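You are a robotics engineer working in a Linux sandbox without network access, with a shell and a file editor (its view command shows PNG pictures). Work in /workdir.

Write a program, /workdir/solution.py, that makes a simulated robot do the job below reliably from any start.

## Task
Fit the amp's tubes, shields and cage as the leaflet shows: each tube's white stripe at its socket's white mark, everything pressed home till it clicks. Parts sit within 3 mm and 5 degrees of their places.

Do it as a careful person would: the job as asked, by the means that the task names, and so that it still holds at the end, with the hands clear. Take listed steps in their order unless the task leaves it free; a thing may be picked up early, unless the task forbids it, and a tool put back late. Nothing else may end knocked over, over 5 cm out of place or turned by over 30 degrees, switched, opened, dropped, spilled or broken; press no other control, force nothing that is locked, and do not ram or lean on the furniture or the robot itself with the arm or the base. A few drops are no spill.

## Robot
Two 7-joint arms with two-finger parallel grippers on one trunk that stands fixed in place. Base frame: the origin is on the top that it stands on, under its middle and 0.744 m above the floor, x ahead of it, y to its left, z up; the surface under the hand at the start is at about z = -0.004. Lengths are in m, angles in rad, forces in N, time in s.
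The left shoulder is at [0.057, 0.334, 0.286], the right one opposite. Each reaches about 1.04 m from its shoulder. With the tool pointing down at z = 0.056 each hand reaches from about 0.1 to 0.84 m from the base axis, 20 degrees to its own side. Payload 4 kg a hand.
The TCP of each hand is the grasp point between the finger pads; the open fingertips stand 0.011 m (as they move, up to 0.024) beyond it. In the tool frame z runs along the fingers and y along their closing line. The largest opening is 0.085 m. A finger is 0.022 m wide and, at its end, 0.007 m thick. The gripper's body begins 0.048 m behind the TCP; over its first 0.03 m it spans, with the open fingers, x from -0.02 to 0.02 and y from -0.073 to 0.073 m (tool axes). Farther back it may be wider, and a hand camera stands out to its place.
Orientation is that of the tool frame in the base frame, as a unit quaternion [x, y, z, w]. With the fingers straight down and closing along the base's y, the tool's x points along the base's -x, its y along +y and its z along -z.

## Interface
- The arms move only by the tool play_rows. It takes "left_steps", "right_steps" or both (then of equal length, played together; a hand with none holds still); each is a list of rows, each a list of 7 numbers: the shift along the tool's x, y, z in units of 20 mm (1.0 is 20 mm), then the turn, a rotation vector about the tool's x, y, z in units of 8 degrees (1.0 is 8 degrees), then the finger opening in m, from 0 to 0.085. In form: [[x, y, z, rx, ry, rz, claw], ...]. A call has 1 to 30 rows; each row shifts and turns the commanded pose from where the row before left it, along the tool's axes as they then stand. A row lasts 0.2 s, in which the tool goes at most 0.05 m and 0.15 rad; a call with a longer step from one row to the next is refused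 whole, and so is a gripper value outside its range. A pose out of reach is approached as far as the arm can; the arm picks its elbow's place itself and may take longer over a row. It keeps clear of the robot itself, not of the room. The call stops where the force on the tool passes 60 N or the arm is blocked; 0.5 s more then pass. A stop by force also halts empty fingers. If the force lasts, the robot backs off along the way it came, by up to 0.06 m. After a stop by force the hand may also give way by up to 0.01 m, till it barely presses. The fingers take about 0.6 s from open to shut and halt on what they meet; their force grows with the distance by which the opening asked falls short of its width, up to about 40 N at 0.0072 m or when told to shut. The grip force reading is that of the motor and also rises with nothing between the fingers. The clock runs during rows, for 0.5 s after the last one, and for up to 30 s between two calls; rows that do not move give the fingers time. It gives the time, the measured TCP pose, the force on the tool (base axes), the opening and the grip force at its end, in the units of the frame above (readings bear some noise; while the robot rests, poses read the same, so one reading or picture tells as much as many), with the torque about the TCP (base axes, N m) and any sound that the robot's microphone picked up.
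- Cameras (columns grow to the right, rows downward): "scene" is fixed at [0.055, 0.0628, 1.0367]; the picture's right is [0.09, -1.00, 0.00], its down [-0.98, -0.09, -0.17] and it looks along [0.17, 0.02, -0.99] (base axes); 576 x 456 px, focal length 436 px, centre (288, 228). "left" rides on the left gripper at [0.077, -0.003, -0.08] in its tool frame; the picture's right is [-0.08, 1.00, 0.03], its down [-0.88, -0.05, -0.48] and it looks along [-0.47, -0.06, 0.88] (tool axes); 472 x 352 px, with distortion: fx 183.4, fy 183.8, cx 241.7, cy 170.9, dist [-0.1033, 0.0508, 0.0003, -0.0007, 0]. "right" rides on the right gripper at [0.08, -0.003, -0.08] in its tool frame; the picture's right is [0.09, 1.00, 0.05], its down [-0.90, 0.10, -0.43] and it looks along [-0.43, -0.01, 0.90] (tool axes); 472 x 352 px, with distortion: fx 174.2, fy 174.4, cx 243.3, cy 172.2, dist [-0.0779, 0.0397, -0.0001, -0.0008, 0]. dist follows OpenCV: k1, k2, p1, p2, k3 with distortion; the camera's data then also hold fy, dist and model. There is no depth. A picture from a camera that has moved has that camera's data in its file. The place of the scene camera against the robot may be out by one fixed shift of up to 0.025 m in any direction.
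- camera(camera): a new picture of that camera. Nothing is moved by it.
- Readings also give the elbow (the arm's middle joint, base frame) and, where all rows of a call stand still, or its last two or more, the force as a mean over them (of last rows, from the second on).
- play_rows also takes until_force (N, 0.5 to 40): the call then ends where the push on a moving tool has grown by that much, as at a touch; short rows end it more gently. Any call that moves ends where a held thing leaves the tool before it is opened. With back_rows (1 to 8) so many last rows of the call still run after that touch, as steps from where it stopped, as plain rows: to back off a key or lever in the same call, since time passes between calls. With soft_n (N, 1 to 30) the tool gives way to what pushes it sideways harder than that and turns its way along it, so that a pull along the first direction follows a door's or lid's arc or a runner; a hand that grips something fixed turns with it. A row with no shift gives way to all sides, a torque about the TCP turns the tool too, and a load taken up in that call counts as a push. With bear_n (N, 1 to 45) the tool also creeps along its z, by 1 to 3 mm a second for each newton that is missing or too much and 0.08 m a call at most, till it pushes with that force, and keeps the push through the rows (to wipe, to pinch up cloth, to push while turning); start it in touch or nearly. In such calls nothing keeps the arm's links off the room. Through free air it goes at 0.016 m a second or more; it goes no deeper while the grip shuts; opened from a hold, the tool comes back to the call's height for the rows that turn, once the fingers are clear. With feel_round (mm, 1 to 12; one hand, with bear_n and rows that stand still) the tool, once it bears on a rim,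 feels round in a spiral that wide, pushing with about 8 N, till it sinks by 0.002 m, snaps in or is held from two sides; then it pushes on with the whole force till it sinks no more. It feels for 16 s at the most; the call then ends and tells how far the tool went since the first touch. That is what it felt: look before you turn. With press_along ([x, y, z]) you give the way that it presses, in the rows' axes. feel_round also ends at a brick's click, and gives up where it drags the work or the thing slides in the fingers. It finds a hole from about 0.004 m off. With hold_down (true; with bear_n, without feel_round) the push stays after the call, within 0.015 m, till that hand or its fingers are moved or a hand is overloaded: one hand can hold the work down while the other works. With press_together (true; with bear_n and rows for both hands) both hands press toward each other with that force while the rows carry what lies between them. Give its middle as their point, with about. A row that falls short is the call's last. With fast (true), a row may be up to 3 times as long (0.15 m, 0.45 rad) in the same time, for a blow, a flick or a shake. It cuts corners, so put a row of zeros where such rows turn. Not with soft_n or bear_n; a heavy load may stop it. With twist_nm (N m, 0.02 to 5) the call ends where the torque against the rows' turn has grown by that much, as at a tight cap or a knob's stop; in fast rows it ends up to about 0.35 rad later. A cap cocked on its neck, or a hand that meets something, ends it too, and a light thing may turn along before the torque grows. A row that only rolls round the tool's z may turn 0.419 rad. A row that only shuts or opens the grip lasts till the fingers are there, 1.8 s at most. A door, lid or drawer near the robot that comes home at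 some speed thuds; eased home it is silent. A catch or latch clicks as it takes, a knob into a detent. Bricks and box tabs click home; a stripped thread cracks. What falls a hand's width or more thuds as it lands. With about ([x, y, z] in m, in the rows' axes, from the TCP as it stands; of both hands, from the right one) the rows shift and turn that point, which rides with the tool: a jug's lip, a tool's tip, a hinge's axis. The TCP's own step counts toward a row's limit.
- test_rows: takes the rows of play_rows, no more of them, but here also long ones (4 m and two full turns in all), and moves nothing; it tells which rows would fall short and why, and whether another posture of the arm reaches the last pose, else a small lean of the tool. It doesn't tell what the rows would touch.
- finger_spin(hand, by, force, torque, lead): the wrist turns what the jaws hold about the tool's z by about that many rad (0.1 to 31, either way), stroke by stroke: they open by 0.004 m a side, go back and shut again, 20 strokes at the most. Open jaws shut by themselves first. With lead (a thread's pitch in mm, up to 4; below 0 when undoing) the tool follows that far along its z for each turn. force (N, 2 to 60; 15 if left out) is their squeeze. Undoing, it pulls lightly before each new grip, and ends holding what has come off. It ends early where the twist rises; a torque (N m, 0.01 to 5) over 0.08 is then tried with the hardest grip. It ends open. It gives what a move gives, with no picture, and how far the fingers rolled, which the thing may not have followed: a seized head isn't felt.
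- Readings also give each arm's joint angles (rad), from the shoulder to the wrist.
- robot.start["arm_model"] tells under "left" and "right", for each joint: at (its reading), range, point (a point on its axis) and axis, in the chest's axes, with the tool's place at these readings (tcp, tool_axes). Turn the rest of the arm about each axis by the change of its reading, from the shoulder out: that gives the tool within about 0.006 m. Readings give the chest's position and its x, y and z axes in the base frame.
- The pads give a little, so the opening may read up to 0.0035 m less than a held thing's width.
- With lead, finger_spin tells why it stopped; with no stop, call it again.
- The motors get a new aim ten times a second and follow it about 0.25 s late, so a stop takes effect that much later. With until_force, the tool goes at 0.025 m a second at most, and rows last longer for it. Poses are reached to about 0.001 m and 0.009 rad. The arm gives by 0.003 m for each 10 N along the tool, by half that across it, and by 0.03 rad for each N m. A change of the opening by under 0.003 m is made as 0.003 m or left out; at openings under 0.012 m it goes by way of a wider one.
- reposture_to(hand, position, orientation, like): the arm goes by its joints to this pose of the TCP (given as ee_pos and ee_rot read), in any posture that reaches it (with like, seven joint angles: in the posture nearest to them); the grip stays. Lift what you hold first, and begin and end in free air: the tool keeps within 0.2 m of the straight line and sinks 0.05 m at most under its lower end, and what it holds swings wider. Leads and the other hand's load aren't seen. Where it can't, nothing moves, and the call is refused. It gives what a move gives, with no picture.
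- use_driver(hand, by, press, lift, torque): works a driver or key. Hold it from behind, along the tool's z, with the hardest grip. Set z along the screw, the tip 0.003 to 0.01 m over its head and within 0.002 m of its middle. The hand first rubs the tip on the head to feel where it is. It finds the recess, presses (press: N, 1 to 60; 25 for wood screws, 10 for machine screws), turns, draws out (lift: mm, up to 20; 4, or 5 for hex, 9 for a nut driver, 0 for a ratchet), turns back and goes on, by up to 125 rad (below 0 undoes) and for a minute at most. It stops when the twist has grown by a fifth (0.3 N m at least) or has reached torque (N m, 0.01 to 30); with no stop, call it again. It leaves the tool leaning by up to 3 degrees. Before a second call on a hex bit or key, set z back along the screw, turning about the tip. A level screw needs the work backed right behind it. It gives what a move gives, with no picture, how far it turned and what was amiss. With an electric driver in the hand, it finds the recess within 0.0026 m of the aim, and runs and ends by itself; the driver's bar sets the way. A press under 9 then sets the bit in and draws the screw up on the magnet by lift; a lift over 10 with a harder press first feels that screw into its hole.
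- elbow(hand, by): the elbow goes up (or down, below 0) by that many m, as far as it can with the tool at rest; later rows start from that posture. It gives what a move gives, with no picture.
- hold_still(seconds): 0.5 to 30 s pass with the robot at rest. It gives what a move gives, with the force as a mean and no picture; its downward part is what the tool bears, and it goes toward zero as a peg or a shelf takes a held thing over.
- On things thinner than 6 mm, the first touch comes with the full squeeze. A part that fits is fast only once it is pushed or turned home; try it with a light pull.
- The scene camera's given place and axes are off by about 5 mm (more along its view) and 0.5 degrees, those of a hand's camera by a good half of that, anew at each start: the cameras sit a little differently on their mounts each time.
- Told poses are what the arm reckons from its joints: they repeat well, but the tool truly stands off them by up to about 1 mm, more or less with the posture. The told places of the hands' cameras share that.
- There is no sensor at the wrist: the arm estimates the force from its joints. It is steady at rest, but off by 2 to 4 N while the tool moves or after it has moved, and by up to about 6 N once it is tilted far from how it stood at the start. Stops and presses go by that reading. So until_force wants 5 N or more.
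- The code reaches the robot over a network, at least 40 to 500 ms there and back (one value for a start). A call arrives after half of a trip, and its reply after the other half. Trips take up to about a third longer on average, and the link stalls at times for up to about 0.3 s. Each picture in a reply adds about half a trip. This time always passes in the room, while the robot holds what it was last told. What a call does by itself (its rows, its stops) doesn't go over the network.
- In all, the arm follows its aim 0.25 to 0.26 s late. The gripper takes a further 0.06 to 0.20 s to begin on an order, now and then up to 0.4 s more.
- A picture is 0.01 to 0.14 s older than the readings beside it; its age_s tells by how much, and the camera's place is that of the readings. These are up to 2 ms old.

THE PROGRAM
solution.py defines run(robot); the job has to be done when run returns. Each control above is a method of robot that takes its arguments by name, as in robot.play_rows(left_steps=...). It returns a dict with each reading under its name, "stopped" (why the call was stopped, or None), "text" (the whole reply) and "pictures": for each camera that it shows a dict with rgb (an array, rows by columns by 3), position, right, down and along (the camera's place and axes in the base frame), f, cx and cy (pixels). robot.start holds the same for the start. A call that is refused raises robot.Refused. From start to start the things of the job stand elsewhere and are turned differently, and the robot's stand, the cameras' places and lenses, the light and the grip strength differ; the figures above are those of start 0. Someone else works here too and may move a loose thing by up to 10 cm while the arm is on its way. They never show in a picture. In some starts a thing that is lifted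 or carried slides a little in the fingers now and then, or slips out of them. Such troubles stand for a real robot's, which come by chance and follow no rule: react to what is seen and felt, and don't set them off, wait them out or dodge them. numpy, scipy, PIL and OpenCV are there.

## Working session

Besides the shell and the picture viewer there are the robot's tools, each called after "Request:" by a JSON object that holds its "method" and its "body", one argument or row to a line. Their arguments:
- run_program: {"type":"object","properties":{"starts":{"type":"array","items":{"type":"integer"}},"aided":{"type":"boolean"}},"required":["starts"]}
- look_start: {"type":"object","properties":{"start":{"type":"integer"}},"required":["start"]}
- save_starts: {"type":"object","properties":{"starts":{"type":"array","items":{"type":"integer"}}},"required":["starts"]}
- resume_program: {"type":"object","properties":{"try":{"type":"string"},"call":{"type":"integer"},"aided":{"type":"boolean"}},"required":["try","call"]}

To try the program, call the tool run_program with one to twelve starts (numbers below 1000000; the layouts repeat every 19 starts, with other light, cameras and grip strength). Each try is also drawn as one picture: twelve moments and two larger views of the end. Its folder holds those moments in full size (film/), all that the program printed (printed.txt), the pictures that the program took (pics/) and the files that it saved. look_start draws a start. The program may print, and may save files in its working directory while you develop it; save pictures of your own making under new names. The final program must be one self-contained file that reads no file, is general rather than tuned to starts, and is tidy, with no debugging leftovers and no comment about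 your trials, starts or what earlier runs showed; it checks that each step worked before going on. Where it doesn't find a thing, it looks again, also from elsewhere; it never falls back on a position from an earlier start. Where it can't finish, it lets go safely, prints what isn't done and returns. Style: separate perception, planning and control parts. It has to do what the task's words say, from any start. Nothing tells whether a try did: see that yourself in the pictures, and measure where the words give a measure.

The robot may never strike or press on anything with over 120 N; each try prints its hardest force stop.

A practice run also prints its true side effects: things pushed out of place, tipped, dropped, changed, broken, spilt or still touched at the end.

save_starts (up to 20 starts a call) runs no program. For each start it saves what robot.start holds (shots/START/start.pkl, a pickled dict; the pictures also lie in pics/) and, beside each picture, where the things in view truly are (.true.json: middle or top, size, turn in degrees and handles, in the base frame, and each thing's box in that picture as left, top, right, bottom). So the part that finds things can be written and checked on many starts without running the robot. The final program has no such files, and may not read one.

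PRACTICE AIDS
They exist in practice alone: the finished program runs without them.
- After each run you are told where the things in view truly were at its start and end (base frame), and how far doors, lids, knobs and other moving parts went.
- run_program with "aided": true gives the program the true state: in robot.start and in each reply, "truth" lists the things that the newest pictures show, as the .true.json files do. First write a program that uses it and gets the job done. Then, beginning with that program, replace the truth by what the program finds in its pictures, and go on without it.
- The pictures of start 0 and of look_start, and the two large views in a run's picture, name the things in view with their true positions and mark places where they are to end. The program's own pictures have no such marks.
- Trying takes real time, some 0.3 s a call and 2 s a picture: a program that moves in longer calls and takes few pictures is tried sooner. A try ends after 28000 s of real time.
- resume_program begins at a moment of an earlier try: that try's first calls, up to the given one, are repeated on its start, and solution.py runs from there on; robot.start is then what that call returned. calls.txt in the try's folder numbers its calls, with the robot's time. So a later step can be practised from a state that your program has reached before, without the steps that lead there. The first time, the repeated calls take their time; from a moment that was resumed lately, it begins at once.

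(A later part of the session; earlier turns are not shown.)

Request:
{"method": "run_program", "body": {
  "starts": [63,42,43,45,50,59,60,65,62,68,55,57],
  "aided": true
}}

```text
start 63: the program ran to its end; ended at 1609 s after 689 calls; force stops 0; side effects: none; picture: runs/025_start63/film.png
truly, at the start (base frame, m): preamp tube middle [0.138, 0.169, 0.014], turned -90.0 degrees; preamp tube middle [0.466, 0.252, 0.014], turned -115.0 degrees; power tube middle [0.384, 0.248, 0.015], turned -109.0 degrees; rectifier tube middle [0.276, 0.266, 0.015], turned -102.0 degrees; tube shield middle [0.189, -0.158, 0.018], turned 126.0 degrees; tube shield middle [0.042, -0.198, 0.018], turned 33.0 degrees; tube cage middle [0.373, -0.345, 0.026], turned 58.0 degrees; tube holder middle [0.345, 0.186, 0.01], turned -84.0 degrees; leaflet middle [0.597, -0.017, 0.127], turned -86.0 degrees; amp chassis middle [0.351, -0.03, 0.066], turned -86.0 degrees; black tone knob middle [0.434, 0.336, 0.007], turned -137.0 degrees; gold volume knob middle [0.331, 0.329, 0.007], turned -113.0 degrees; soapbar pickup middle [0.403, 0.437, 0.014], turned 49.0 degrees; black tone knob middle [0.215, 0.354, 0.007], turned -127.0 degrees
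truly, at the end (base frame, m): preamp tube middle [0.27, -0.262, 0.014], turned -40.0 degrees; preamp tube middle [0.313, 0.08, 0.103], turned -87.0 degrees; power tube middle [0.384, 0.248, 0.015], turned -109.0 degrees; rectifier tube middle [0.276, 0.266, 0.015], turned -102.0 degrees; tube shield middle [0.189, -0.158, 0.018], turned 126.0 degrees; tube shield middle [0.042, -0.198, 0.018], turned 33.0 degrees; tube cage middle [0.373, -0.346, 0.026], turned 59.0 degrees; soapbar pickup middle [0.403, 0.437, 0.014], turned 49.0 degrees; soapbar pickup middle [0.286, 0.455, 0.014], turned 29.0 degrees; black tone knob middle [0.434, 0.336, 0.007], turned -137.0 degrees; gold volume knob middle [0.331, 0.329, 0.007], turned -113.0 degrees; black tone knob middle [0.215, 0.354, 0.007], turned -127.0 degrees; soapbar pickup middle [0.189, 0.423, 0.014], turned -59.0 degrees; tube holder middle [0.345, 0.186, 0.01], turned -84.0 degrees; gold volume knob middle [0.154, 0.348, 0.007], turned -60.0 degrees
Setback: the left hand did not get its grip.
Setback: forced drop.
The preamp tube has slipped out of the right hand.
Setback: the left hand did not get its grip.
Setback: the left hand did not get its grip.
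Setback: the left hand did not get its grip.
Setback: the left hand did not get its grip.
Setback: the left hand did not get its grip.
Setback: the left hand did not get its grip.
Setback: the left hand can't get at the top of the preamp tube.
Setback: the left hand did not get its grip.
Setback: the left hand did not get its grip.
Setback: the hands find no place to meet.
Setback: the hands find no place to meet.
Setback: the hands find no place to meet.
Setback: the hands find no place to meet.
Setback: the hands find no place to meet.
Setback: the hands find no place to meet.
Setback: the hands find no place to meet.
Not fitted: preamp tube, power tube, rectifier, shield, shield, cage

start 42: the program ran to its end; ended at 4834 s after 2799 calls; force stops 0; side effects: amp shield a was dropped, not set down; picture: runs/025_start42/film.png
truly, at the start (base frame, m): preamp tube middle [0.224, 0.274, 0.012], turned -112.0 degrees; preamp tube middle [0.535, 0.214, 0.012], turned 101.0 degrees; power tube middle [0.42, 0.165, 0.013], turned 68.0 degrees; rectifier tube middle [0.289, 0.221, 0.056], turned -160.0 degrees; tube shield middle [0.104, -0.106, 0.016], turned -74.0 degrees; tube shield middle [0.112, -0.221, 0.016], turned 95.0 degrees; tube cage middle [0.336, -0.278, 0.024], turned 51.0 degrees; black tone knob middle [0.476, 0.332, 0.005], turned -123.0 degrees; leaflet middle [0.554, -0.071, 0.129], turned -95.0 degrees; gold volume knob middle [0.402, 0.285, 0.005], turned -63.0 degrees; soapbar pickup middle [0.451, 0.422, 0.012], turned -14.0 degrees; amp chassis middle [0.348, -0.033, 0.061], turned -95.0 degrees; black tone knob middle [0.347, 0.364, 0.005], turned -92.0 degrees; tube holder middle [0.319, 0.219, 0.008],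 turned -94.0 degrees; soapbar pickup middle [0.362, 0.46, 0.012], turned 4.0 degrees; gold volume knob middle [0.296, 0.393, 0.005], turned -104.0 degrees
truly, at the end (base frame, m): preamp tube middle [0.325, 0.014, 0.096], turned -97.0 degrees; preamp tube middle [0.331, 0.076, 0.096], turned -95.0 degrees; power tube middle [0.317, -0.065, 0.105], turned -92.0 degrees; rectifier tube middle [0.312, -0.125, 0.109], turned -96.0 degrees; tube shield middle [0.331, 0.076, 0.1], turned -55.0 degrees; tube shield middle [0.291, 0.3, 0.035], turned -74.0 degrees; tube cage middle [0.336, -0.278, 0.024], turned 51.0 degrees; soapbar pickup middle [0.362, 0.46, 0.012], turned 4.0 degrees; soapbar pickup middle [0.451, 0.422, 0.012], turned -14.0 degrees; black tone knob middle [0.347, 0.364, 0.005], turned -92.0 degrees; gold volume knob middle [0.296, 0.393, 0.005], turned -104.0 degrees; gold volume knob middle [0.402, 0.285, 0.005], turned -63.0 degrees; black tone knob middle [0.476, 0.332, 0.005], turned -123.0 degrees; soapbar pickup middle [0.232, 0.463, 0.012], turned -18.0 degrees; tube holder middle [0.282, 0.218, 0.008], turned -84.0 degrees
Setback: the preamp tube has to be gripped anew.
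Setback: the preamp tube has slid in the fingers.
Setback: the preamp tube has slid in the fingers.
Setback: the preamp tube has slid in the fingers.
Setback: the preamp tube has to be gripped anew.
Setback: the preamp tube has slid in the fingers.
Setback: the preamp tube has slid in the fingers.
Setback: the preamp tube has to be gripped anew.
Setback: forced drop.
The preamp tube has slipped out of the left hand.
Setback: the power tube has slid in the fingers.
Setback: the power tube has slid in the fingers.
Setback: the power tube has to be gripped anew.
Setback: the left arm was stopped: stopped (left hand): the held thing left the tool; the commanded pose is now the measured one.
The shield has slipped out of the left hand.
Setback: forced drop.
The shield has slipped out of the left hand.
Setback: the right arm was stopped: stopped (right hand): the held thing left the tool; the commanded pose is now the measured one.
The shield has slipped out of the right hand.
Setback: the shield has slid in the fingers.
Setback: the shield has slid in the fingers.
Setback: the shield has slid in the fingers.
Setback: the shield does not go onto its seat.
Setback: the shield has slid in the fingers.
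Setback: the shield does not go onto its seat.
Setback: the shield does not go onto its seat.
Setback: the shield has slid in the fingers.
Setback: the shield does not go onto its seat.
Setback: the shield does not go onto its seat.
Setback: the shield does not go onto its seat.
Setback: the shield does not go onto its seat.
Setback: the shield does not go onto its seat.
Not fitted: shield, shield, cage

start 43: the program ran to its end; ended at 7507 s after 3221 calls; force stops 0; side effects: gb tone1 was pushed out of place; gb volume1 was pushed out of place; picture: runs/025_start43/film.png
truly, at the start (base frame, m): preamp tube middle [0.167, 0.314, 0.008], turned -167.0 degrees; preamp tube middle [0.427, 0.368, 0.008], turned 91.0 degrees; power tube middle [0.395, 0.288, 0.048], turned 27.0 degrees; rectifier tube middle [0.315, 0.249, 0.009], turned -103.0 degrees; tube shield middle [0.183, -0.004, 0.012], turned -162.0 degrees; tube shield middle [0.257, -0.221, 0.012], turned -85.0 degrees; tube cage middle [0.409, -0.272, 0.02], turned -64.0 degrees; leaflet middle [0.594, 0.017, 0.123], turned -94.0 degrees; amp chassis middle [0.36, 0.007, 0.057], turned -92.0 degrees; soapbar pickup middle [0.483, 0.473, 0.007], turned -31.0 degrees; black tone knob middle [0.408, 0.412, 0.001], turned -106.0 degrees; tube holder middle [0.365, 0.293, 0.004], turned -100.0 degrees; gold volume knob middle [0.344, 0.41, 0.001], turned -86.0 degrees; black tone knob middle [0.301, 0.379, 0.001], turned -72.0 degrees; soapbar pickup middle [0.354, 0.518, 0.007], turned 8.0 degrees; soapbar pickup middle [0.254, 0.498, 0.007], turned 12.0 degrees
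truly, at the end (base frame, m): preamp tube middle [0.334, 0.052, 0.092], turned -93.0 degrees; power tube middle [0.331, -0.027, 0.101], turned -90.0 degrees; rectifier tube middle [0.33, -0.087, 0.104], turned -92.0 degrees; tube shield middle [0.335, 0.114, 0.094], turned 95.0 degrees; tube shield middle [0.066, -0.001, 0.012], turned -169.0 degrees; tube cage middle [0.409, -0.272, 0.02], turned -64.0 degrees; black tone knob middle [0.301, 0.379, 0.001], turned -72.0 degrees; black tone knob middle [0.327, 0.466, 0.001], turned -83.0 degrees; gold volume knob middle [0.294, 0.408, 0.001], turned -14.0 degrees; tube holder middle [0.355, 0.308, 0.004], turned -100.0 degrees; soapbar pickup middle [0.354, 0.519, 0.007], turned 8.0 degrees; soapbar pickup middle [0.483, 0.473, 0.007], turned -31.0 degrees; soapbar pickup middle [0.254, 0.498, 0.007], turned 12.0 degrees; gold volume knob middle [0.202, 0.464, 0.001], turned -50.0 degrees
Setback: the preamp tube has slid in the fingers.
Setback: the preamp tube has slid in the fingers.
Setback: the right arm was stopped: stopped (right hand): the held thing left the tool; the commanded pose is now the measured one.
The preamp tube has slipped out of the right hand.
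Setback: the preamp tube has slid in the fingers.
Setback: the preamp tube has slid in the fingers.
Setback: the preamp tube has to be gripped anew.
Setback: the right hand can't get at the top of the preamp tube.
Setback: forced drop.
The power tube has slipped out of the left hand.
Setback: forced drop.
The shield has slipped out of the right hand.
Setback: the left hand can't get at the top of the shield.
Setback: the left arm was stopped: stopped (left hand): the held thing left the tool; the commanded pose is now the measured one.
The shield has slipped out of the left hand.
Setback: the left arm was stopped: stopped (left hand): the held thing left the tool; the commanded pose is now the measured one.
The shield has slipped out of the left hand.
Setback: the left hand was stopped as it turned: stopped in row 5 (left hand): the held thing left the tool; the commanded pose is now the measured one.
The shield has slipped out of the left hand.
Setback: the right arm was stopped: stopped (right hand): the held thing left the tool; the commanded pose is now the measured one.
The shield has slipped out of the right hand.
Setback: there is no room to grasp the shield.
Setback: the shield is not where it was expected.
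Setback: there is no room to grasp the shield.
Setback: there is no room to grasp the shield.
Setback: there is no room to grasp the shield.
Setback: the shield is not where it was expected.
Setback: there is no room to grasp the shield.
Setback: the shield is not where it was expected.
Setback: the shield is not where it was expected.
Setback: the shield is not where it was expected.
Setback: there is no room to grasp the shield.
Setback: the shield is not where it was expected.
Setback: the shield is not where it was expected.
Setback: there is no room to grasp the shield.
Setback: the shield is not where it was expected.
Setback: the shield is not where it was expected.
Not fitted: shield, cage

start 45: the program ran to its end; ended at 3766 s after 2297 calls; force stops 0; side effects: none; picture: runs/025_start45/film.png
truly, at the start (base frame, m): preamp tube middle [0.23, 0.268, 0.006], turned -106.0 degrees; preamp tube middle [0.468, 0.295, 0.006], turned -100.0 degrees; power tube middle [0.307, 0.197, 0.048], turned -11.0 degrees; rectifier tube middle [0.364, 0.304, 0.007], turned 104.0 degrees; tube shield middle [0.144, -0.082, 0.01], turned 34.0 degrees; tube shield middle [0.109, -0.218, 0.01], turned 175.0 degrees; tube cage middle [0.335, -0.296, 0.018], turned 42.0 degrees; amp chassis middle [0.349, -0.024, 0.057], turned -93.0 degrees; tube holder middle [0.277, 0.201, 0.002], turned -97.0 degrees; leaflet middle [0.6, -0.039, 0.13], turned -93.0 degrees; gold volume knob middle [0.364, 0.356, -0.001], turned -93.0 degrees; black tone knob middle [0.475, 0.359, -0.001], turned -130.0 degrees; black tone knob middle [0.288, 0.339, -0.001], turned -122.0 degrees; soapbar pickup middle [0.447, 0.422, 0.004], turned -44.0 degrees; soapbar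 pickup middle [0.34, 0.434, 0.004], turned -5.0 degrees; gold volume knob middle [0.259, 0.389, -0.001], turned -139.0 degrees
truly, at the end (base frame, m): preamp tube middle [0.323, 0.024, 0.093], turned -94.0 degrees; preamp tube middle [0.327, 0.089, 0.093], turned -93.0 degrees; power tube middle [0.319, -0.059, 0.103], turned -92.0 degrees; rectifier tube middle [0.315, -0.12, 0.106], turned -93.0 degrees; tube shield middle [0.327, 0.088, 0.097], turned -36.0 degrees; tube shield middle [0.287, 0.272, 0.03], turned 84.0 degrees; tube cage middle [0.335, -0.296, 0.018], turned 42.0 degrees; soapbar pickup middle [0.34, 0.434, 0.004], turned -5.0 degrees; soapbar pickup middle [0.447, 0.422, 0.004], turned -44.0 degrees; gold volume knob middle [0.364, 0.356, -0.001], turned -93.0 degrees; black tone knob middle [0.475, 0.359, -0.001], turned -130.0 degrees; black tone knob middle [0.288, 0.339, -0.001], turned -122.0 degrees; gold volume knob middle [0.259, 0.389, -0.001], turned -139.0 degrees; soapbar pickup middle [0.24, 0.449, 0.004], turned -54.0 degrees; tube holder middle [0.277, 0.201, 0.002], turned -97.0 degrees
Setback: the preamp tube has to be gripped anew.
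Setback: forced drop.
The preamp tube has slipped out of the left hand.
Setback: forced drop.
The shield has slipped out of the left hand.
Setback: the shield does not go onto its seat.
Setback: the shield does not go onto its seat.
Setback: the shield does not go onto its seat.
Setback: the shield does not go onto its seat.
Setback: the shield does not go onto its seat.
Setback: the shield does not go onto its seat.
Setback: the shield does not go onto its seat.
Setback: the shield does not go onto its seat.
Setback: the shield does not go onto its seat.
Setback: the shield does not go onto its seat.
Setback: the shield does not go onto its seat.
Setback: the shield does not go onto its seat.
Setback: the shield does not go onto its seat.
Setback: the shield does not go onto its seat.
Setback: the shield does not go onto its seat.
Not fitted: shield, shield, cage

start 50: the program ran to its end; ended at 5399 s after 2322 calls; force stops 0; side effects: amp preamp b was dropped, not set down; picture: runs/025_start50/film.png
truly, at the start (base frame, m): preamp tube middle [0.17, 0.241, 0.008], turned -140.0 degrees; preamp tube middle [0.395, 0.31, 0.008], turned -108.0 degrees; power tube middle [0.328, 0.274, 0.048], turned -8.0 degrees; rectifier tube middle [0.289, 0.36, 0.01], turned 11.0 degrees; tube shield middle [0.094, -0.102, 0.012], turned 132.0 degrees; tube shield middle [0.185, -0.181, 0.012], turned -143.0 degrees; tube cage middle [0.379, -0.181, 0.02], turned 1.0 degrees; leaflet middle [0.579, -0.015, 0.128], turned -88.0 degrees; amp chassis middle [0.342, 0.047, 0.057], turned -85.0 degrees; black tone knob middle [0.376, 0.454, 0.002], turned -75.0 degrees; gold volume knob middle [0.348, 0.397, 0.002], turned -56.0 degrees; soapbar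 pickup middle [0.34, 0.538, 0.007], turned 23.0 degrees; tube holder middle [0.299, 0.277, 0.004], turned -98.0 degrees; soapbar pickup middle [0.261, 0.51, 0.007], turned -6.0 degrees; black tone knob middle [0.23, 0.412, 0.002], turned -78.0 degrees
truly, at the end (base frame, m): preamp tube middle [0.307, 0.15, 0.091], turned -85.0 degrees; preamp tube middle [0.351, 0.058, 0.07], turned 97.0 degrees; power tube middle [0.327, 0.256, 0.048], turned -8.0 degrees; rectifier tube middle [0.289, 0.36, 0.01], turned 11.0 degrees; tube shield middle [0.094, -0.102, 0.012], turned 132.0 degrees; tube shield middle [0.185, -0.181, 0.012], turned -143.0 degrees; tube cage middle [0.379, -0.181, 0.02], turned 1.0 degrees; gold volume knob middle [0.348, 0.397, 0.002], turned -56.0 degrees; black tone knob middle [0.376, 0.454, 0.002], turned -75.0 degrees; soapbar pickup middle [0.34, 0.538, 0.007], turned 23.0 degrees; soapbar pickup middle [0.261, 0.51, 0.007], turned -6.0 degrees; black tone knob middle [0.23, 0.412, 0.002], turned -78.0 degrees; tube holder middle [0.297, 0.26, 0.004], turned -98.0 degrees; soapbar pickup middle [0.179, 0.542, 0.007], turned 7.0 degrees
Setback: forced drop.
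The preamp tube has slipped out of the left hand.
Setback: no preamp tube is in sight.
Setback: no preamp tube is in sight.
Setback: the preamp tube is not where it was expected.
Setback: no preamp tube is in sight.
Setback: no preamp tube is in sight.
Setback: no preamp tube is in sight.
Setback: no preamp tube is in sight.
Setback: no preamp tube is in sight.
Setback: the preamp tube is not where it was expected.
Setback: no preamp tube is in sight.
Setback: no preamp tube is in sight.
Setback: no preamp tube is in sight.
Setback: no preamp tube is in sight.
Setback: no preamp tube is in sight.
Setback: no preamp tube is in sight.
Not fitted: preamp tube, power tube, rectifier, shield, shield, cage

start 59: the program ran to its end; ended at 3560 s after 1328 calls; force stops 1, the hardest at 73 N; side effects: amp chassis was pushed out of place; amp shield b is still touched; picture: runs/025_start59/film.png
truly, at the start (base frame, m): preamp tube middle [0.211, 0.35, 0.006], turned -90.0 degrees; preamp tube middle [0.47, 0.286, 0.036], turned -147.0 degrees; power tube middle [0.413, 0.295, 0.045], turned 178.0 degrees; rectifier tube middle [0.528, 0.277, 0.049], turned -3.0 degrees; tube shield middle [0.105, -0.12, 0.01], turned 60.0 degrees; tube shield middle [0.112, -0.212, 0.01], turned 39.0 degrees; tube cage middle [0.376, -0.155, 0.017], turned 19.0 degrees; amp chassis middle [0.39, 0.076, 0.054], turned -96.0 degrees; tube holder middle [0.442, 0.29, 0.002], turned -99.0 degrees; leaflet middle [0.64, 0.05, 0.117], turned -96.0 degrees; gold volume knob middle [0.483, 0.461, 0.0], turned -51.0 degrees; black tone knob middle [0.541, 0.433, 0.0], turned -52.0 degrees; black tone knob middle [0.35, 0.499, 0.0], turned -72.0 degrees; soapbar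 pickup middle [0.412, 0.534, 0.006], turned 3.0 degrees; gold volume knob middle [0.258, 0.489, 0.0], turned -89.0 degrees; soapbar pickup middle [0.513, 0.56, 0.006], turned -34.0 degrees
truly, at the end (base frame, m): preamp tube middle [0.321, 0.153, 0.088], turned -117.0 degrees; power tube middle [0.288, 0.083, 0.097], turned -116.0 degrees; rectifier tube middle [0.262, 0.03, 0.1], turned -115.0 degrees; tube shield middle [0.347, 0.208, 0.09], turned -22.0 degrees; tube shield middle [0.21, -0.08, 0.202], turned -167.0 degrees; tube cage middle [0.376, -0.155, 0.017], turned 19.0 degrees; amp chassis middle [0.326, 0.102, 0.054], turned -116.0 degrees; leaflet middle [0.64, 0.05, 0.117], turned -96.0 degrees; tube holder middle [0.442, 0.291, 0.002], turned -99.0 degrees
Setback: the stripe of the preamp tube is not seen at its mark.
Setback: the preamp tube has to be gripped anew.
Setback: forced drop.
The preamp tube has slipped out of the left hand.
Setback: the stripe of the preamp tube is not seen at its mark.
Setback: forced drop.
The shield has slipped out of the left hand.
Setback: no shield is in sight.
Setback: the left arm was stopped: stopped (left hand): the force on the tool passed its limit at 73 N (the readings are from after the stop); the commanded pose is now the measured one.
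Setback: the left arm can't get out of the way.
Setback: the left arm can't get out of the way.
Setback: the left arm can't get out of the way.
Setback: the left arm can't get out of the way.
Setback: the left arm can't get out of the way.
Setback: the left arm can't get out of the way.
Setback: the left arm can't get out of the way.
Setback: the left arm can't get out of the way.
Setback: the left arm can't get out of the way.
Setback: the left arm can't get out of the way.
Setback: the left arm can't get out of the way.
Setback: the left arm can't get out of the way.
Setback: the left arm can't get out of the way.
Setback: the left arm can't get out of the way.
Setback: the left arm can't get out of the way.
Setback: the left arm can't get out of the way.
Setback: the left arm can't get out of the way.
Setback: the left arm can't get out of the way.
Setback: the left arm can't get out of the way.
Setback: the left arm can't get out of the way.
Setback: the left arm can't get out of the way.
Not fitted: shield, cage

start 60: the program ran to its end; ended at 3281 s after 1262 calls; force stops 0; side effects: none; picture: runs/025_start60/film.png
truly, at the start (base frame, m): preamp tube middle [0.177, 0.127, 0.01], turned -79.0 degrees; preamp tube middle [0.412, 0.249, 0.01], turned -84.0 degrees; power tube middle [0.373, 0.274, 0.012], turned -39.0 degrees; rectifier tube middle [0.324, 0.177, 0.058], turned -28.0 degrees; tube shield middle [0.144, -0.128, 0.015], turned 147.0 degrees; tube shield middle [0.215, -0.327, 0.015], turned -125.0 degrees; tube cage middle [0.402, -0.381, 0.023], turned 18.0 degrees; tube holder middle [0.356, 0.176, 0.007], turned -92.0 degrees; amp chassis middle [0.379, -0.069, 0.064], turned -101.0 degrees; gold volume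 knob middle [0.397, 0.327, 0.003], turned -87.0 degrees; leaflet middle [0.611, -0.088, 0.121], turned -98.0 degrees; black tone knob middle [0.513, 0.337, 0.003], turned -105.0 degrees; gold volume knob middle [0.276, 0.285, 0.003], turned -40.0 degrees; black tone knob middle [0.341, 0.364, 0.003], turned -143.0 degrees; soapbar pickup middle [0.413, 0.407, 0.009], turned -1.0 degrees; soapbar pickup middle [0.504, 0.429, 0.009], turned -10.0 degrees
truly, at the end (base frame, m): preamp tube middle [0.229, 0.27, 0.01], turned -11.0 degrees; preamp tube middle [0.372, 0.051, 0.102], turned -100.0 degrees; power tube middle [0.373, 0.274, 0.012], turned -39.0 degrees; rectifier tube middle [0.324, 0.177, 0.058], turned -28.0 degrees; tube shield middle [0.144, -0.128, 0.015], turned 147.0 degrees; tube shield middle [0.215, -0.327, 0.015], turned -125.0 degrees; tube cage middle [0.402, -0.381, 0.023], turned 18.0 degrees; soapbar pickup middle [0.413, 0.407, 0.009], turned -1.0 degrees; black tone knob middle [0.341, 0.364, 0.003], turned -143.0 degrees; gold volume knob middle [0.397, 0.327, 0.003], turned -87.0 degrees; soapbar pickup middle [0.276, 0.436, 0.009], turned -61.0 degrees; soapbar pickup middle [0.504, 0.429, 0.009], turned -10.0 degrees; black tone knob middle [0.513, 0.337, 0.003], turned -105.0 degrees; gold volume knob middle [0.276, 0.285, 0.003], turned -40.0 degrees; tube holder middle [0.356, 0.176, 0.007], turned -92.0 degrees
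Setback: forced drop.
The preamp tube has slipped out of the left hand.
Setback: no preamp tube is in sight.
Setback: the preamp tube is not where it was expected.
Setback: the preamp tube is not where it was expected.
Setback: the preamp tube is not where it was expected.
Setback: the preamp tube is not where it was expected.
Setback: the preamp tube is not where it was expected.
Setback: the preamp tube is not where it was expected.
Setback: the preamp tube is not where it was expected.
Setback: the hands find no place to meet.
Setback: the hands find no place to meet.
Setback: the hands find no place to meet.
Setback: the hands find no place to meet.
Setback: the hands find no place to meet.
Setback: the hands find no place to meet.
Setback: the hands find no place to meet.
Not fitted: preamp tube, power tube, rectifier, shield, shield, cage

start 65: the program ran to its end; ended at 2850 s after 1419 calls; force stops 0; side effects: gb tone0 was pushed out of place; picture: runs/025_start65/film.png
truly, at the start (base frame, m): preamp tube middle [0.189, 0.246, 0.011], turned 155.0 degrees; preamp tube middle [0.471, 0.259, 0.011], turned -48.0 degrees; power tube middle [0.304, 0.248, 0.05], turned -11.0 degrees; rectifier tube middle [0.36, 0.249, 0.053], turned 55.0 degrees; tube shield middle [0.183, -0.176, 0.015], turned -117.0 degrees; tube shield middle [0.207, -0.265, 0.015], turned -161.0 degrees; tube cage middle [0.44, -0.325, 0.023], turned 175.0 degrees; amp chassis middle [0.361, 0.02, 0.058], turned -101.0 degrees; tube holder middle [0.332, 0.249, 0.008], turned -88.0 degrees; leaflet middle [0.602, 0.021, 0.132], turned -88.0 degrees; gold volume knob middle [0.332, 0.36, 0.006], turned -77.0 degrees; black tone knob middle [0.446,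 0.387, 0.006], turned -45.0 degrees; black tone knob middle [0.257, 0.351, 0.006], turned -105.0 degrees; soapbar pickup middle [0.318, 0.462, 0.012], turned 13.0 degrees
truly, at the end (base frame, m): preamp tube middle [0.346, 0.072, 0.091], turned -102.0 degrees; preamp tube middle [0.358, 0.129, 0.091], turned -102.0 degrees; power tube middle [0.33, -0.002, 0.099], turned -103.0 degrees; rectifier tube middle [0.319, -0.056, 0.102], turned -102.0 degrees; tube shield middle [0.325, -0.266, 0.015], turned -130.0 degrees; tube shield middle [0.218, -0.312, 0.015], turned -74.0 degrees; tube cage middle [0.44, -0.325, 0.023], turned 175.0 degrees; soapbar pickup middle [0.318, 0.462, 0.012], turned 13.0 degrees; gold volume knob middle [0.332, 0.36, 0.006], turned -77.0 degrees; black tone knob middle [0.446, 0.387, 0.006], turned -45.0 degrees; soapbar pickup middle [0.411, 0.509, 0.012], turned -19.0 degrees; black tone knob middle [0.237, 0.425, 0.006], turned -92.0 degrees; tube holder middle [0.332, 0.249, 0.008], turned -89.0 degrees; soapbar pickup middle [0.205, 0.482, 0.012], turned 45.0 degrees; gold volume knob middle [0.165, 0.409, 0.006], turned -142.0 degrees
Setback: the preamp tube has slid in the fingers.
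Setback: the preamp tube has slid in the fingers.
Setback: forced drop.
The preamp tube has slipped out of the left hand.
Setback: the preamp tube has slid in the fingers.
Setback: the power tube has to be gripped anew.
Setback: the power tube has slid in the fingers.
Setback: the power tube has slid in the fingers.
Setback: the power tube has to be gripped anew.
Setback: forced drop.
The rectifier has slipped out of the left hand.
Setback: the rectifier has slid in the fingers.
Setback: the left hand did not get its grip.
Setback: the left hand did not get its grip.
Setback: the left hand did not get its grip.
Setback: the left hand can't get at the top of the shield.
Setback: the left hand did not get its grip.
Setback: the left hand did not get its grip.
Setback: the left hand did not get its grip.
Setback: the left hand did not get its grip.
Setback: the hands find no place to meet.
Setback: the hands find no place to meet.
Setback: the hands find no place to meet.
Setback: the hands find no place to meet.
Setback: the hands find no place to meet.
Setback: the hands find no place to meet.
Setback: the hands find no place to meet.
Setback: the hands find no place to meet.
Setback: there is no room to put the shield down.
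Setback: there is no room to put the shield down.
Setback: there is no room to put the shield down.
Setback: there is no room to put the shield down.
Setback: the right arm was stopped: stopped (right hand): the held thing left the tool; the commanded pose is now the measured one.
The shield has slipped out of the right hand.
Not fitted: shield, shield, cage

start 62: the program ran to its end; ended at 7802 s after 3641 calls; force stops 0; side effects: none; picture: runs/025_start62/film.png
truly, at the start (base frame, m): preamp tube middle [0.167, 0.313, 0.008], turned -167.0 degrees; preamp tube middle [0.427, 0.369, 0.008], turned 90.0 degrees; power tube middle [0.395, 0.288, 0.048], turned 27.0 degrees; rectifier tube middle [0.314, 0.252, 0.01], turned 122.0 degrees; tube shield middle [0.183, -0.004, 0.012], turned -162.0 degrees; tube shield middle [0.257, -0.221, 0.012], turned -85.0 degrees; tube cage middle [0.409, -0.272, 0.02], turned -64.0 degrees; amp chassis middle [0.36, 0.007, 0.057], turned -92.0 degrees; tube holder middle [0.365, 0.293, 0.004], turned -100.0 degrees; leaflet middle [0.594, 0.017, 0.123], turned -94.0 degrees; black tone knob middle [0.301, 0.379, 0.001], turned -72.0 degrees; black tone knob middle [0.408, 0.412, 0.001], turned -106.0 degrees; gold volume knob middle [0.344, 0.41, 0.001], turned -86.0 degrees; soapbar pickup middle [0.483, 0.473, 0.007], turned -31.0 degrees; soapbar pickup middle [0.354, 0.518, 0.007], turned 8.0 degrees; soapbar pickup middle [0.254, 0.498, 0.007], turned 12.0 degrees
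truly, at the end (base frame, m): preamp tube middle [0.334, 0.052, 0.092], turned -94.0 degrees; preamp tube middle [0.335, 0.114, 0.092], turned -91.0 degrees; power tube middle [0.331, -0.027, 0.101], turned -91.0 degrees; rectifier tube middle [0.33, -0.087, 0.104], turned -91.0 degrees; tube shield middle [0.334, 0.052, 0.095], turned -21.0 degrees; tube shield middle [0.335, 0.114, 0.094], turned -76.0 degrees; tube cage middle [0.409, -0.272, 0.02], turned -64.0 degrees; black tone knob middle [0.408, 0.412, 0.001], turned -106.0 degrees; gold volume knob middle [0.344, 0.41, 0.001], turned -86.0 degrees; tube holder middle [0.369, 0.311, 0.004], turned -99.0 degrees; black tone knob middle [0.301, 0.379, 0.001], turned -72.0 degrees; soapbar pickup middle [0.354, 0.518, 0.007], turned 8.0 degrees; soapbar pickup middle [0.483, 0.473, 0.007], turned -31.0 degrees; soapbar pickup middle [0.254, 0.498, 0.007], turned 12.0 degrees; gold volume knob middle [0.202, 0.464, 0.001], turned -50.0 degrees
Setback: the preamp tube has slid in the fingers.
Setback: the preamp tube has slid in the fingers.
Setback: the preamp tube has to be gripped anew.
Setback: the preamp tube has slid in the fingers.
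Setback: the preamp tube has slid in the fingers.
Setback: the preamp tube has slid in the fingers.
Setback: forced drop.
The preamp tube has slipped out of the left hand.
Setback: forced drop.
The rectifier has slipped out of the left hand.
Setback: the rectifier has to be gripped anew.
Setback: the rectifier has slid in the fingers.
Setback: the rectifier has slid in the fingers.
Setback: the rectifier has slid in the fingers.
Setback: the rectifier has to be gripped anew.
Setback: the rectifier has slid in the fingers.
Setback: the rectifier does not go into the holder.
Setback: the rectifier has to be gripped anew.
Setback: forced drop.
The shield has slipped out of the left hand.
Setback: the shield is not where it was expected.
Setback: no shield is in sight.
Setback: no shield is in sight.
Setback: no shield is in sight.
Setback: there is no room to grasp the shield.
Setback: the shield is not where it was expected.
Setback: no shield is in sight.
Setback: the shield is not where it was expected.
Setback: there is no room to grasp the shield.
Setback: the shield is not where it was expected.
Setback: no shield is in sight.
Setback: no shield is in sight.
Setback: no shield is in sight.
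Setback: the shield is not where it was expected.
Setback: no shield is in sight.
Not fitted: shield, cage

start 68: the program ran to its end; ended at 6934 s after 2900 calls; force stops 0; side effects: none; picture: runs/025_start68/film.png
truly, at the start (base frame, m): preamp tube middle [0.278, 0.3, 0.009], turned 53.0 degrees; preamp tube middle [0.484, 0.276, 0.009], turned 161.0 degrees; power tube middle [0.377, 0.324, 0.01], turned -129.0 degrees; rectifier tube middle [0.317, 0.189, 0.011], turned -95.0 degrees; tube shield middle [0.216, -0.136, 0.034], turned -70.0 degrees; tube shield middle [0.214, -0.263, 0.014], turned -4.0 degrees; tube cage middle [0.443, -0.293, 0.022], turned 79.0 degrees; amp chassis middle [0.363, 0.005, 0.061], turned -88.0 degrees; leaflet middle [0.614, 0.014, 0.132], turned -88.0 degrees; tube holder middle [0.342, 0.24, 0.006], turned -88.0 degrees; black tone knob middle [0.3, 0.348, 0.002], turned -128.0 degrees; black tone knob middle [0.403, 0.387, 0.002], turned -88.0 degrees; gold volume knob middle [0.341, 0.385, 0.002], turned -88.0 degrees; soapbar pickup middle [0.402, 0.465, 0.008], turned 48.0 degrees; soapbar pickup middle [0.308, 0.459, 0.008], turned 32.0 degrees; gold volume knob middle [0.174, 0.345, 0.002], turned -90.0 degrees
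truly, at the end (base frame, m): preamp tube middle [0.33, 0.117, 0.098], turned -87.0 degrees; preamp tube middle [0.333, 0.051, 0.098], turned -88.0 degrees; power tube middle [0.336, -0.032, 0.107], turned -87.0 degrees; rectifier tube middle [0.232, 0.293, 0.034], turned 67.0 degrees; tube shield middle [0.216, -0.136, 0.034], turned -70.0 degrees; tube shield middle [0.214, -0.263, 0.014], turned -4.0 degrees; tube cage middle [0.443, -0.293, 0.022], turned 79.0 degrees; soapbar pickup middle [0.402, 0.465, 0.008], turned 48.0 degrees; black tone knob middle [0.403, 0.387, 0.002], turned -88.0 degrees; gold volume knob middle [0.341, 0.385, 0.002], turned -88.0 degrees; soapbar pickup middle [0.308, 0.459, 0.008], turned 32.0 degrees; black tone knob middle [0.3, 0.348, 0.002], turned -128.0 degrees; tube holder middle [0.329, 0.251, 0.006], turned -108.0 degrees; soapbar pickup middle [0.207, 0.467, 0.008], turned -13.0 degrees; gold volume knob middle [0.174, 0.345, 0.002], turned -90.0 degrees
Setback: the preamp tube has slid in the fingers.
Setback: forced drop.
The preamp tube has slipped out of the right hand.
Setback: the power tube has slid in the fingers.
Setback: the power tube has missed its seat.
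Setback: the power tube has slid in the fingers.
Setback: the power tube does not go into the holder.
Setback: the power tube does not go into the holder.
Setback: the power tube is not seen well in the hand.
Setback: the power tube has to be gripped anew.
Setback: the rectifier has to be gripped anew.
Setback: the rectifier has slid in the fingers.
Setback: the rectifier has to be gripped anew.
Setback: the rectifier has slid in the fingers.
Setback: the rectifier has to be gripped anew.
Setback: no rectifier is in sight.
Setback: no rectifier is in sight.
Setback: no rectifier is in sight.
Setback: no rectifier is in sight.
Setback: no rectifier is in sight.
Setback: no rectifier is in sight.
Setback: no rectifier is in sight.
Setback: no rectifier is in sight.
Setback: no rectifier is in sight.
Setback: no rectifier is in sight.
Setback: no rectifier is in sight.
Not fitted: rectifier, shield, shield, cage

start 55: the program ran to its end; ended at 3855 s after 1697 calls; force stops 0; side effects: none; picture: runs/025_start55/film.png
truly, at the start (base frame, m): preamp tube middle [0.146, 0.15, 0.008], turned 134.0 degrees; preamp tube middle [0.444, 0.197, 0.008], turned 160.0 degrees; power tube middle [0.31, 0.274, 0.009], turned -102.0 degrees; rectifier tube middle [0.25, 0.161, 0.009], turned -100.0 degrees; tube shield middle [0.177, -0.12, 0.012], turned 67.0 degrees; tube shield middle [0.051, -0.204, 0.012], turned 68.0 degrees; tube cage middle [0.3, -0.335, 0.019], turned 148.0 degrees; leaflet middle [0.577, -0.008, 0.129], turned -88.0 degrees; tube holder middle [0.306, 0.218, 0.004], turned -88.0 degrees; black tone knob middle [0.361, 0.35, 0.002], turned -82.0 degrees; amp chassis middle [0.344, -0.023, 0.056], turned -95.0 degrees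; soapbar pickup middle [0.399, 0.448, 0.008], turned 17.0 degrees; gold volume knob middle [0.314, 0.389, 0.002], turned -132.0 degrees; black tone knob middle [0.262, 0.329, 0.002], turned -113.0 degrees; soapbar pickup middle [0.275, 0.472, 0.008], turned 3.0 degrees
truly, at the end (base frame, m): power tube middle [0.314, -0.054, 0.099], turned -93.0 degrees; rectifier tube middle [0.31, -0.112, 0.102], turned -94.0 degrees; tube shield middle [0.321, 0.023, 0.092], turned 133.0 degrees; tube shield middle [0.325, 0.084, 0.092], turned 116.0 degrees; tube cage middle [0.312, -0.083, 0.107], turned -95.0 degrees; soapbar pickup middle [0.275, 0.472, 0.008], turned 3.0 degrees; black tone knob middle [0.262, 0.329, 0.002], turned -113.0 degrees; gold volume knob middle [0.196, 0.34, 0.002], turned -73.0 degrees; tube holder middle [0.289, 0.222, 0.004], turned -98.0 degrees; soapbar pickup middle [0.185, 0.475, 0.008], turned -42.0 degrees
Setback: the preamp tube has to be gripped anew.
Setback: forced drop.
The preamp tube has slipped out of the left hand.
Setback: the preamp tube has slid in the fingers.
Setback: the preamp tube has slid in the fingers.
Setback: the preamp tube has slid in the fingers.
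Setback: the power tube has slid in the fingers.
Setback: the power tube has slid in the fingers.
Setback: forced drop.
The rectifier has slipped out of the right hand.
Setback: the left arm was stopped: stopped (left hand): the held thing left the tool; the commanded pose is now the measured one.
The shield has slipped out of the left hand.
Setback: the shield has slid in the fingers.
Setback: the shield has slid in the fingers.
Setback: the shield has slid in the fingers.
Setback: forced drop.
The cage has slipped out of the left hand.
Setback: the cage has slid in the fingers.
All parts have clicked home.

start 57: the program ran to its end; ended at 6801 s after 3105 calls; force stops 0; side effects: amp shield b was dropped, not set down; picture: runs/025_start57/film.png
truly, at the start (base frame, m): preamp tube middle [0.183, 0.217, 0.01], turned -36.0 degrees; preamp tube middle [0.475, 0.298, 0.01], turned 171.0 degrees; power tube middle [0.383, 0.22, 0.011], turned -112.0 degrees; rectifier tube middle [0.305, 0.272, 0.052], turned 63.0 degrees; tube shield middle [0.223, -0.033, 0.014], turned 39.0 degrees; tube shield middle [0.166, -0.234, 0.014], turned -9.0 degrees; tube cage middle [0.417, -0.272, 0.021], turned 110.0 degrees; amp chassis middle [0.394, 0.014, 0.057], turned -90.0 degrees; leaflet middle [0.619, 0.025, 0.126], turned -90.0 degrees; black tone knob middle [0.437, 0.385, 0.004], turned -61.0 degrees; tube holder middle [0.332, 0.278, 0.007], turned -78.0 degrees; gold volume knob middle [0.343, 0.424, 0.004], turned -95.0 degrees; black tone knob middle [0.288, 0.412, 0.004], turned -110.0 degrees; soapbar pickup middle [0.307, 0.501, 0.011], turned 13.0 degrees; soapbar pickup middle [0.376, 0.541, 0.011], turned 41.0 degrees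; gold volume knob middle [0.194, 0.417, 0.004], turned -122.0 degrees
truly, at the end (base frame, m): preamp tube middle [0.368, 0.116, 0.09], turned -89.0 degrees; preamp tube middle [0.368, 0.056, 0.09], turned -91.0 degrees; power tube middle [0.368, -0.02, 0.099], turned -89.0 degrees; rectifier tube middle [0.368, -0.076, 0.102], turned -91.0 degrees; tube shield middle [0.368, 0.116, 0.092], turned 31.0 degrees; tube shield middle [0.368, 0.056, 0.094], turned -59.0 degrees; tube cage middle [0.417, -0.272, 0.021], turned 110.0 degrees; gold volume knob middle [0.343, 0.424, 0.004], turned -95.0 degrees; black tone knob middle [0.437, 0.385, 0.004], turned -61.0 degrees; black tone knob middle [0.288, 0.412, 0.004], turned -110.0 degrees; soapbar pickup middle [0.307, 0.501, 0.011], turned 13.0 degrees; soapbar pickup middle [0.376, 0.541, 0.011], turned 41.0 degrees; tube holder middle [0.332, 0.278, 0.007], turned -78.0 degrees; gold volume knob middle [0.194, 0.417, 0.004], turned -122.0 degrees; soapbar pickup middle [0.176, 0.515, 0.011], turned -21.0 degrees; patch plug middle [0.254, -0.618, 0.003], turned -84.0 degrees
Setback: forced drop.
The preamp tube has slipped out of the left hand.
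Setback: the preamp tube is not where it was expected.
Setback: the power tube has to be gripped anew.
Setback: forced drop.
The power tube has slipped out of the right hand.
Setback: forced drop.
The shield has slipped out of the left hand.
Setback: the shield is not where it was expected.
Setback: no shield is in sight.
Setback: no shield is in sight.
Setback: no shield is in sight.
Setback: the shield is not where it was expected.
Setback: the shield is not where it was expected.
Setback: the shield is not where it was expected.
Setback: no shield is in sight.
Setback: the shield is not where it was expected.
Setback: the shield is not where it was expected.
Setback: no shield is in sight.
Setback: no shield is in sight.
Setback: there is no room to grasp the shield.
Setback: the shield is not where it was expected.
Setback: the shield is not where it was expected.
Not fitted: shield, cage
```

```bash
cd /workdir && ls && ls src dev && wc -l src/*
```

```text
__pycache__
dev
pics
runs
shots
solution.py
src
start0
v
dev:
__pycache__
bench_0.pkl
bench_1.pkl
bench_10.pkl
bench_11.pkl
bench_12.pkl
bench_13.pkl
bench_14.pkl
bench_15.pkl
bench_16.pkl
bench_17.pkl
bench_18.pkl
bench_2.pkl
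bench_20.pkl
bench_22.pkl
bench_28.pkl
bench_3.pkl
bench_4.pkl
bench_5.pkl
bench_6.pkl
bench_7.pkl
bench_8.pkl
bench_9.pkl
cal.pkl
e1.py
e2.py
e3.py
exp_base.py
extra_drop.py
final.py
fit.txt
fits.pkl
harness.py
lg.sh
m1.py
m10.py
m11.py
m12.py
m13.py
m14.py
m15.py
m16.py
m17.py
m2.py
m3.py
m4.py
m5.py
m6.py
m7.py
m8.py
m9.py
mk.sh
mkbench.py
mont.py
names.py
plans.pkl
rep.py
s1.py
s2.py
s3.py
s4.py
s5.py
sheet.py
sol.py
sur.pkl
surveys.py
t_arm.py
t_cal.py
t_ex.py
t_ex2.py
t_fit.py
t_follow.py
t_hover.py
t_job_old.py
t_leaf.py
t_pick.py
t_rate.py
t_show.py
t_sing.py
t_slide.py
t_spot.py
t_stand.py
t_stripe.py
t_stripe2.py
t_stripe3.py
t_sur.py
t_watch.py
t_yaw.py
util.py
yaw.pkl

src:
a_head.py
b_kit.py
c_view.py
cc_edges.py
d_amp.py
e_parts.py
f_bench.py
g_held.py
m_arm.py
n_world.py
p_grasp.py
q_shove.py
r_body.py
s_scout.py
t_hands.py
u_job.py
   145 src/a_head.py
   134 src/b_kit.py
   150 src/c_view.py
   158 src/cc_edges.py
   105 src/d_amp.py
   189 src/e_parts.py
   329 src/f_bench.py
    79 src/g_held.py
   106 src/m_arm.py
   265 src/n_world.py
   253 src/p_grasp.py
   125 src/q_shove.py
   140 src/r_body.py
   172 src/s_scout.py
   364 src/t_hands.py
    85 src/u_job.py
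  2799 total
```

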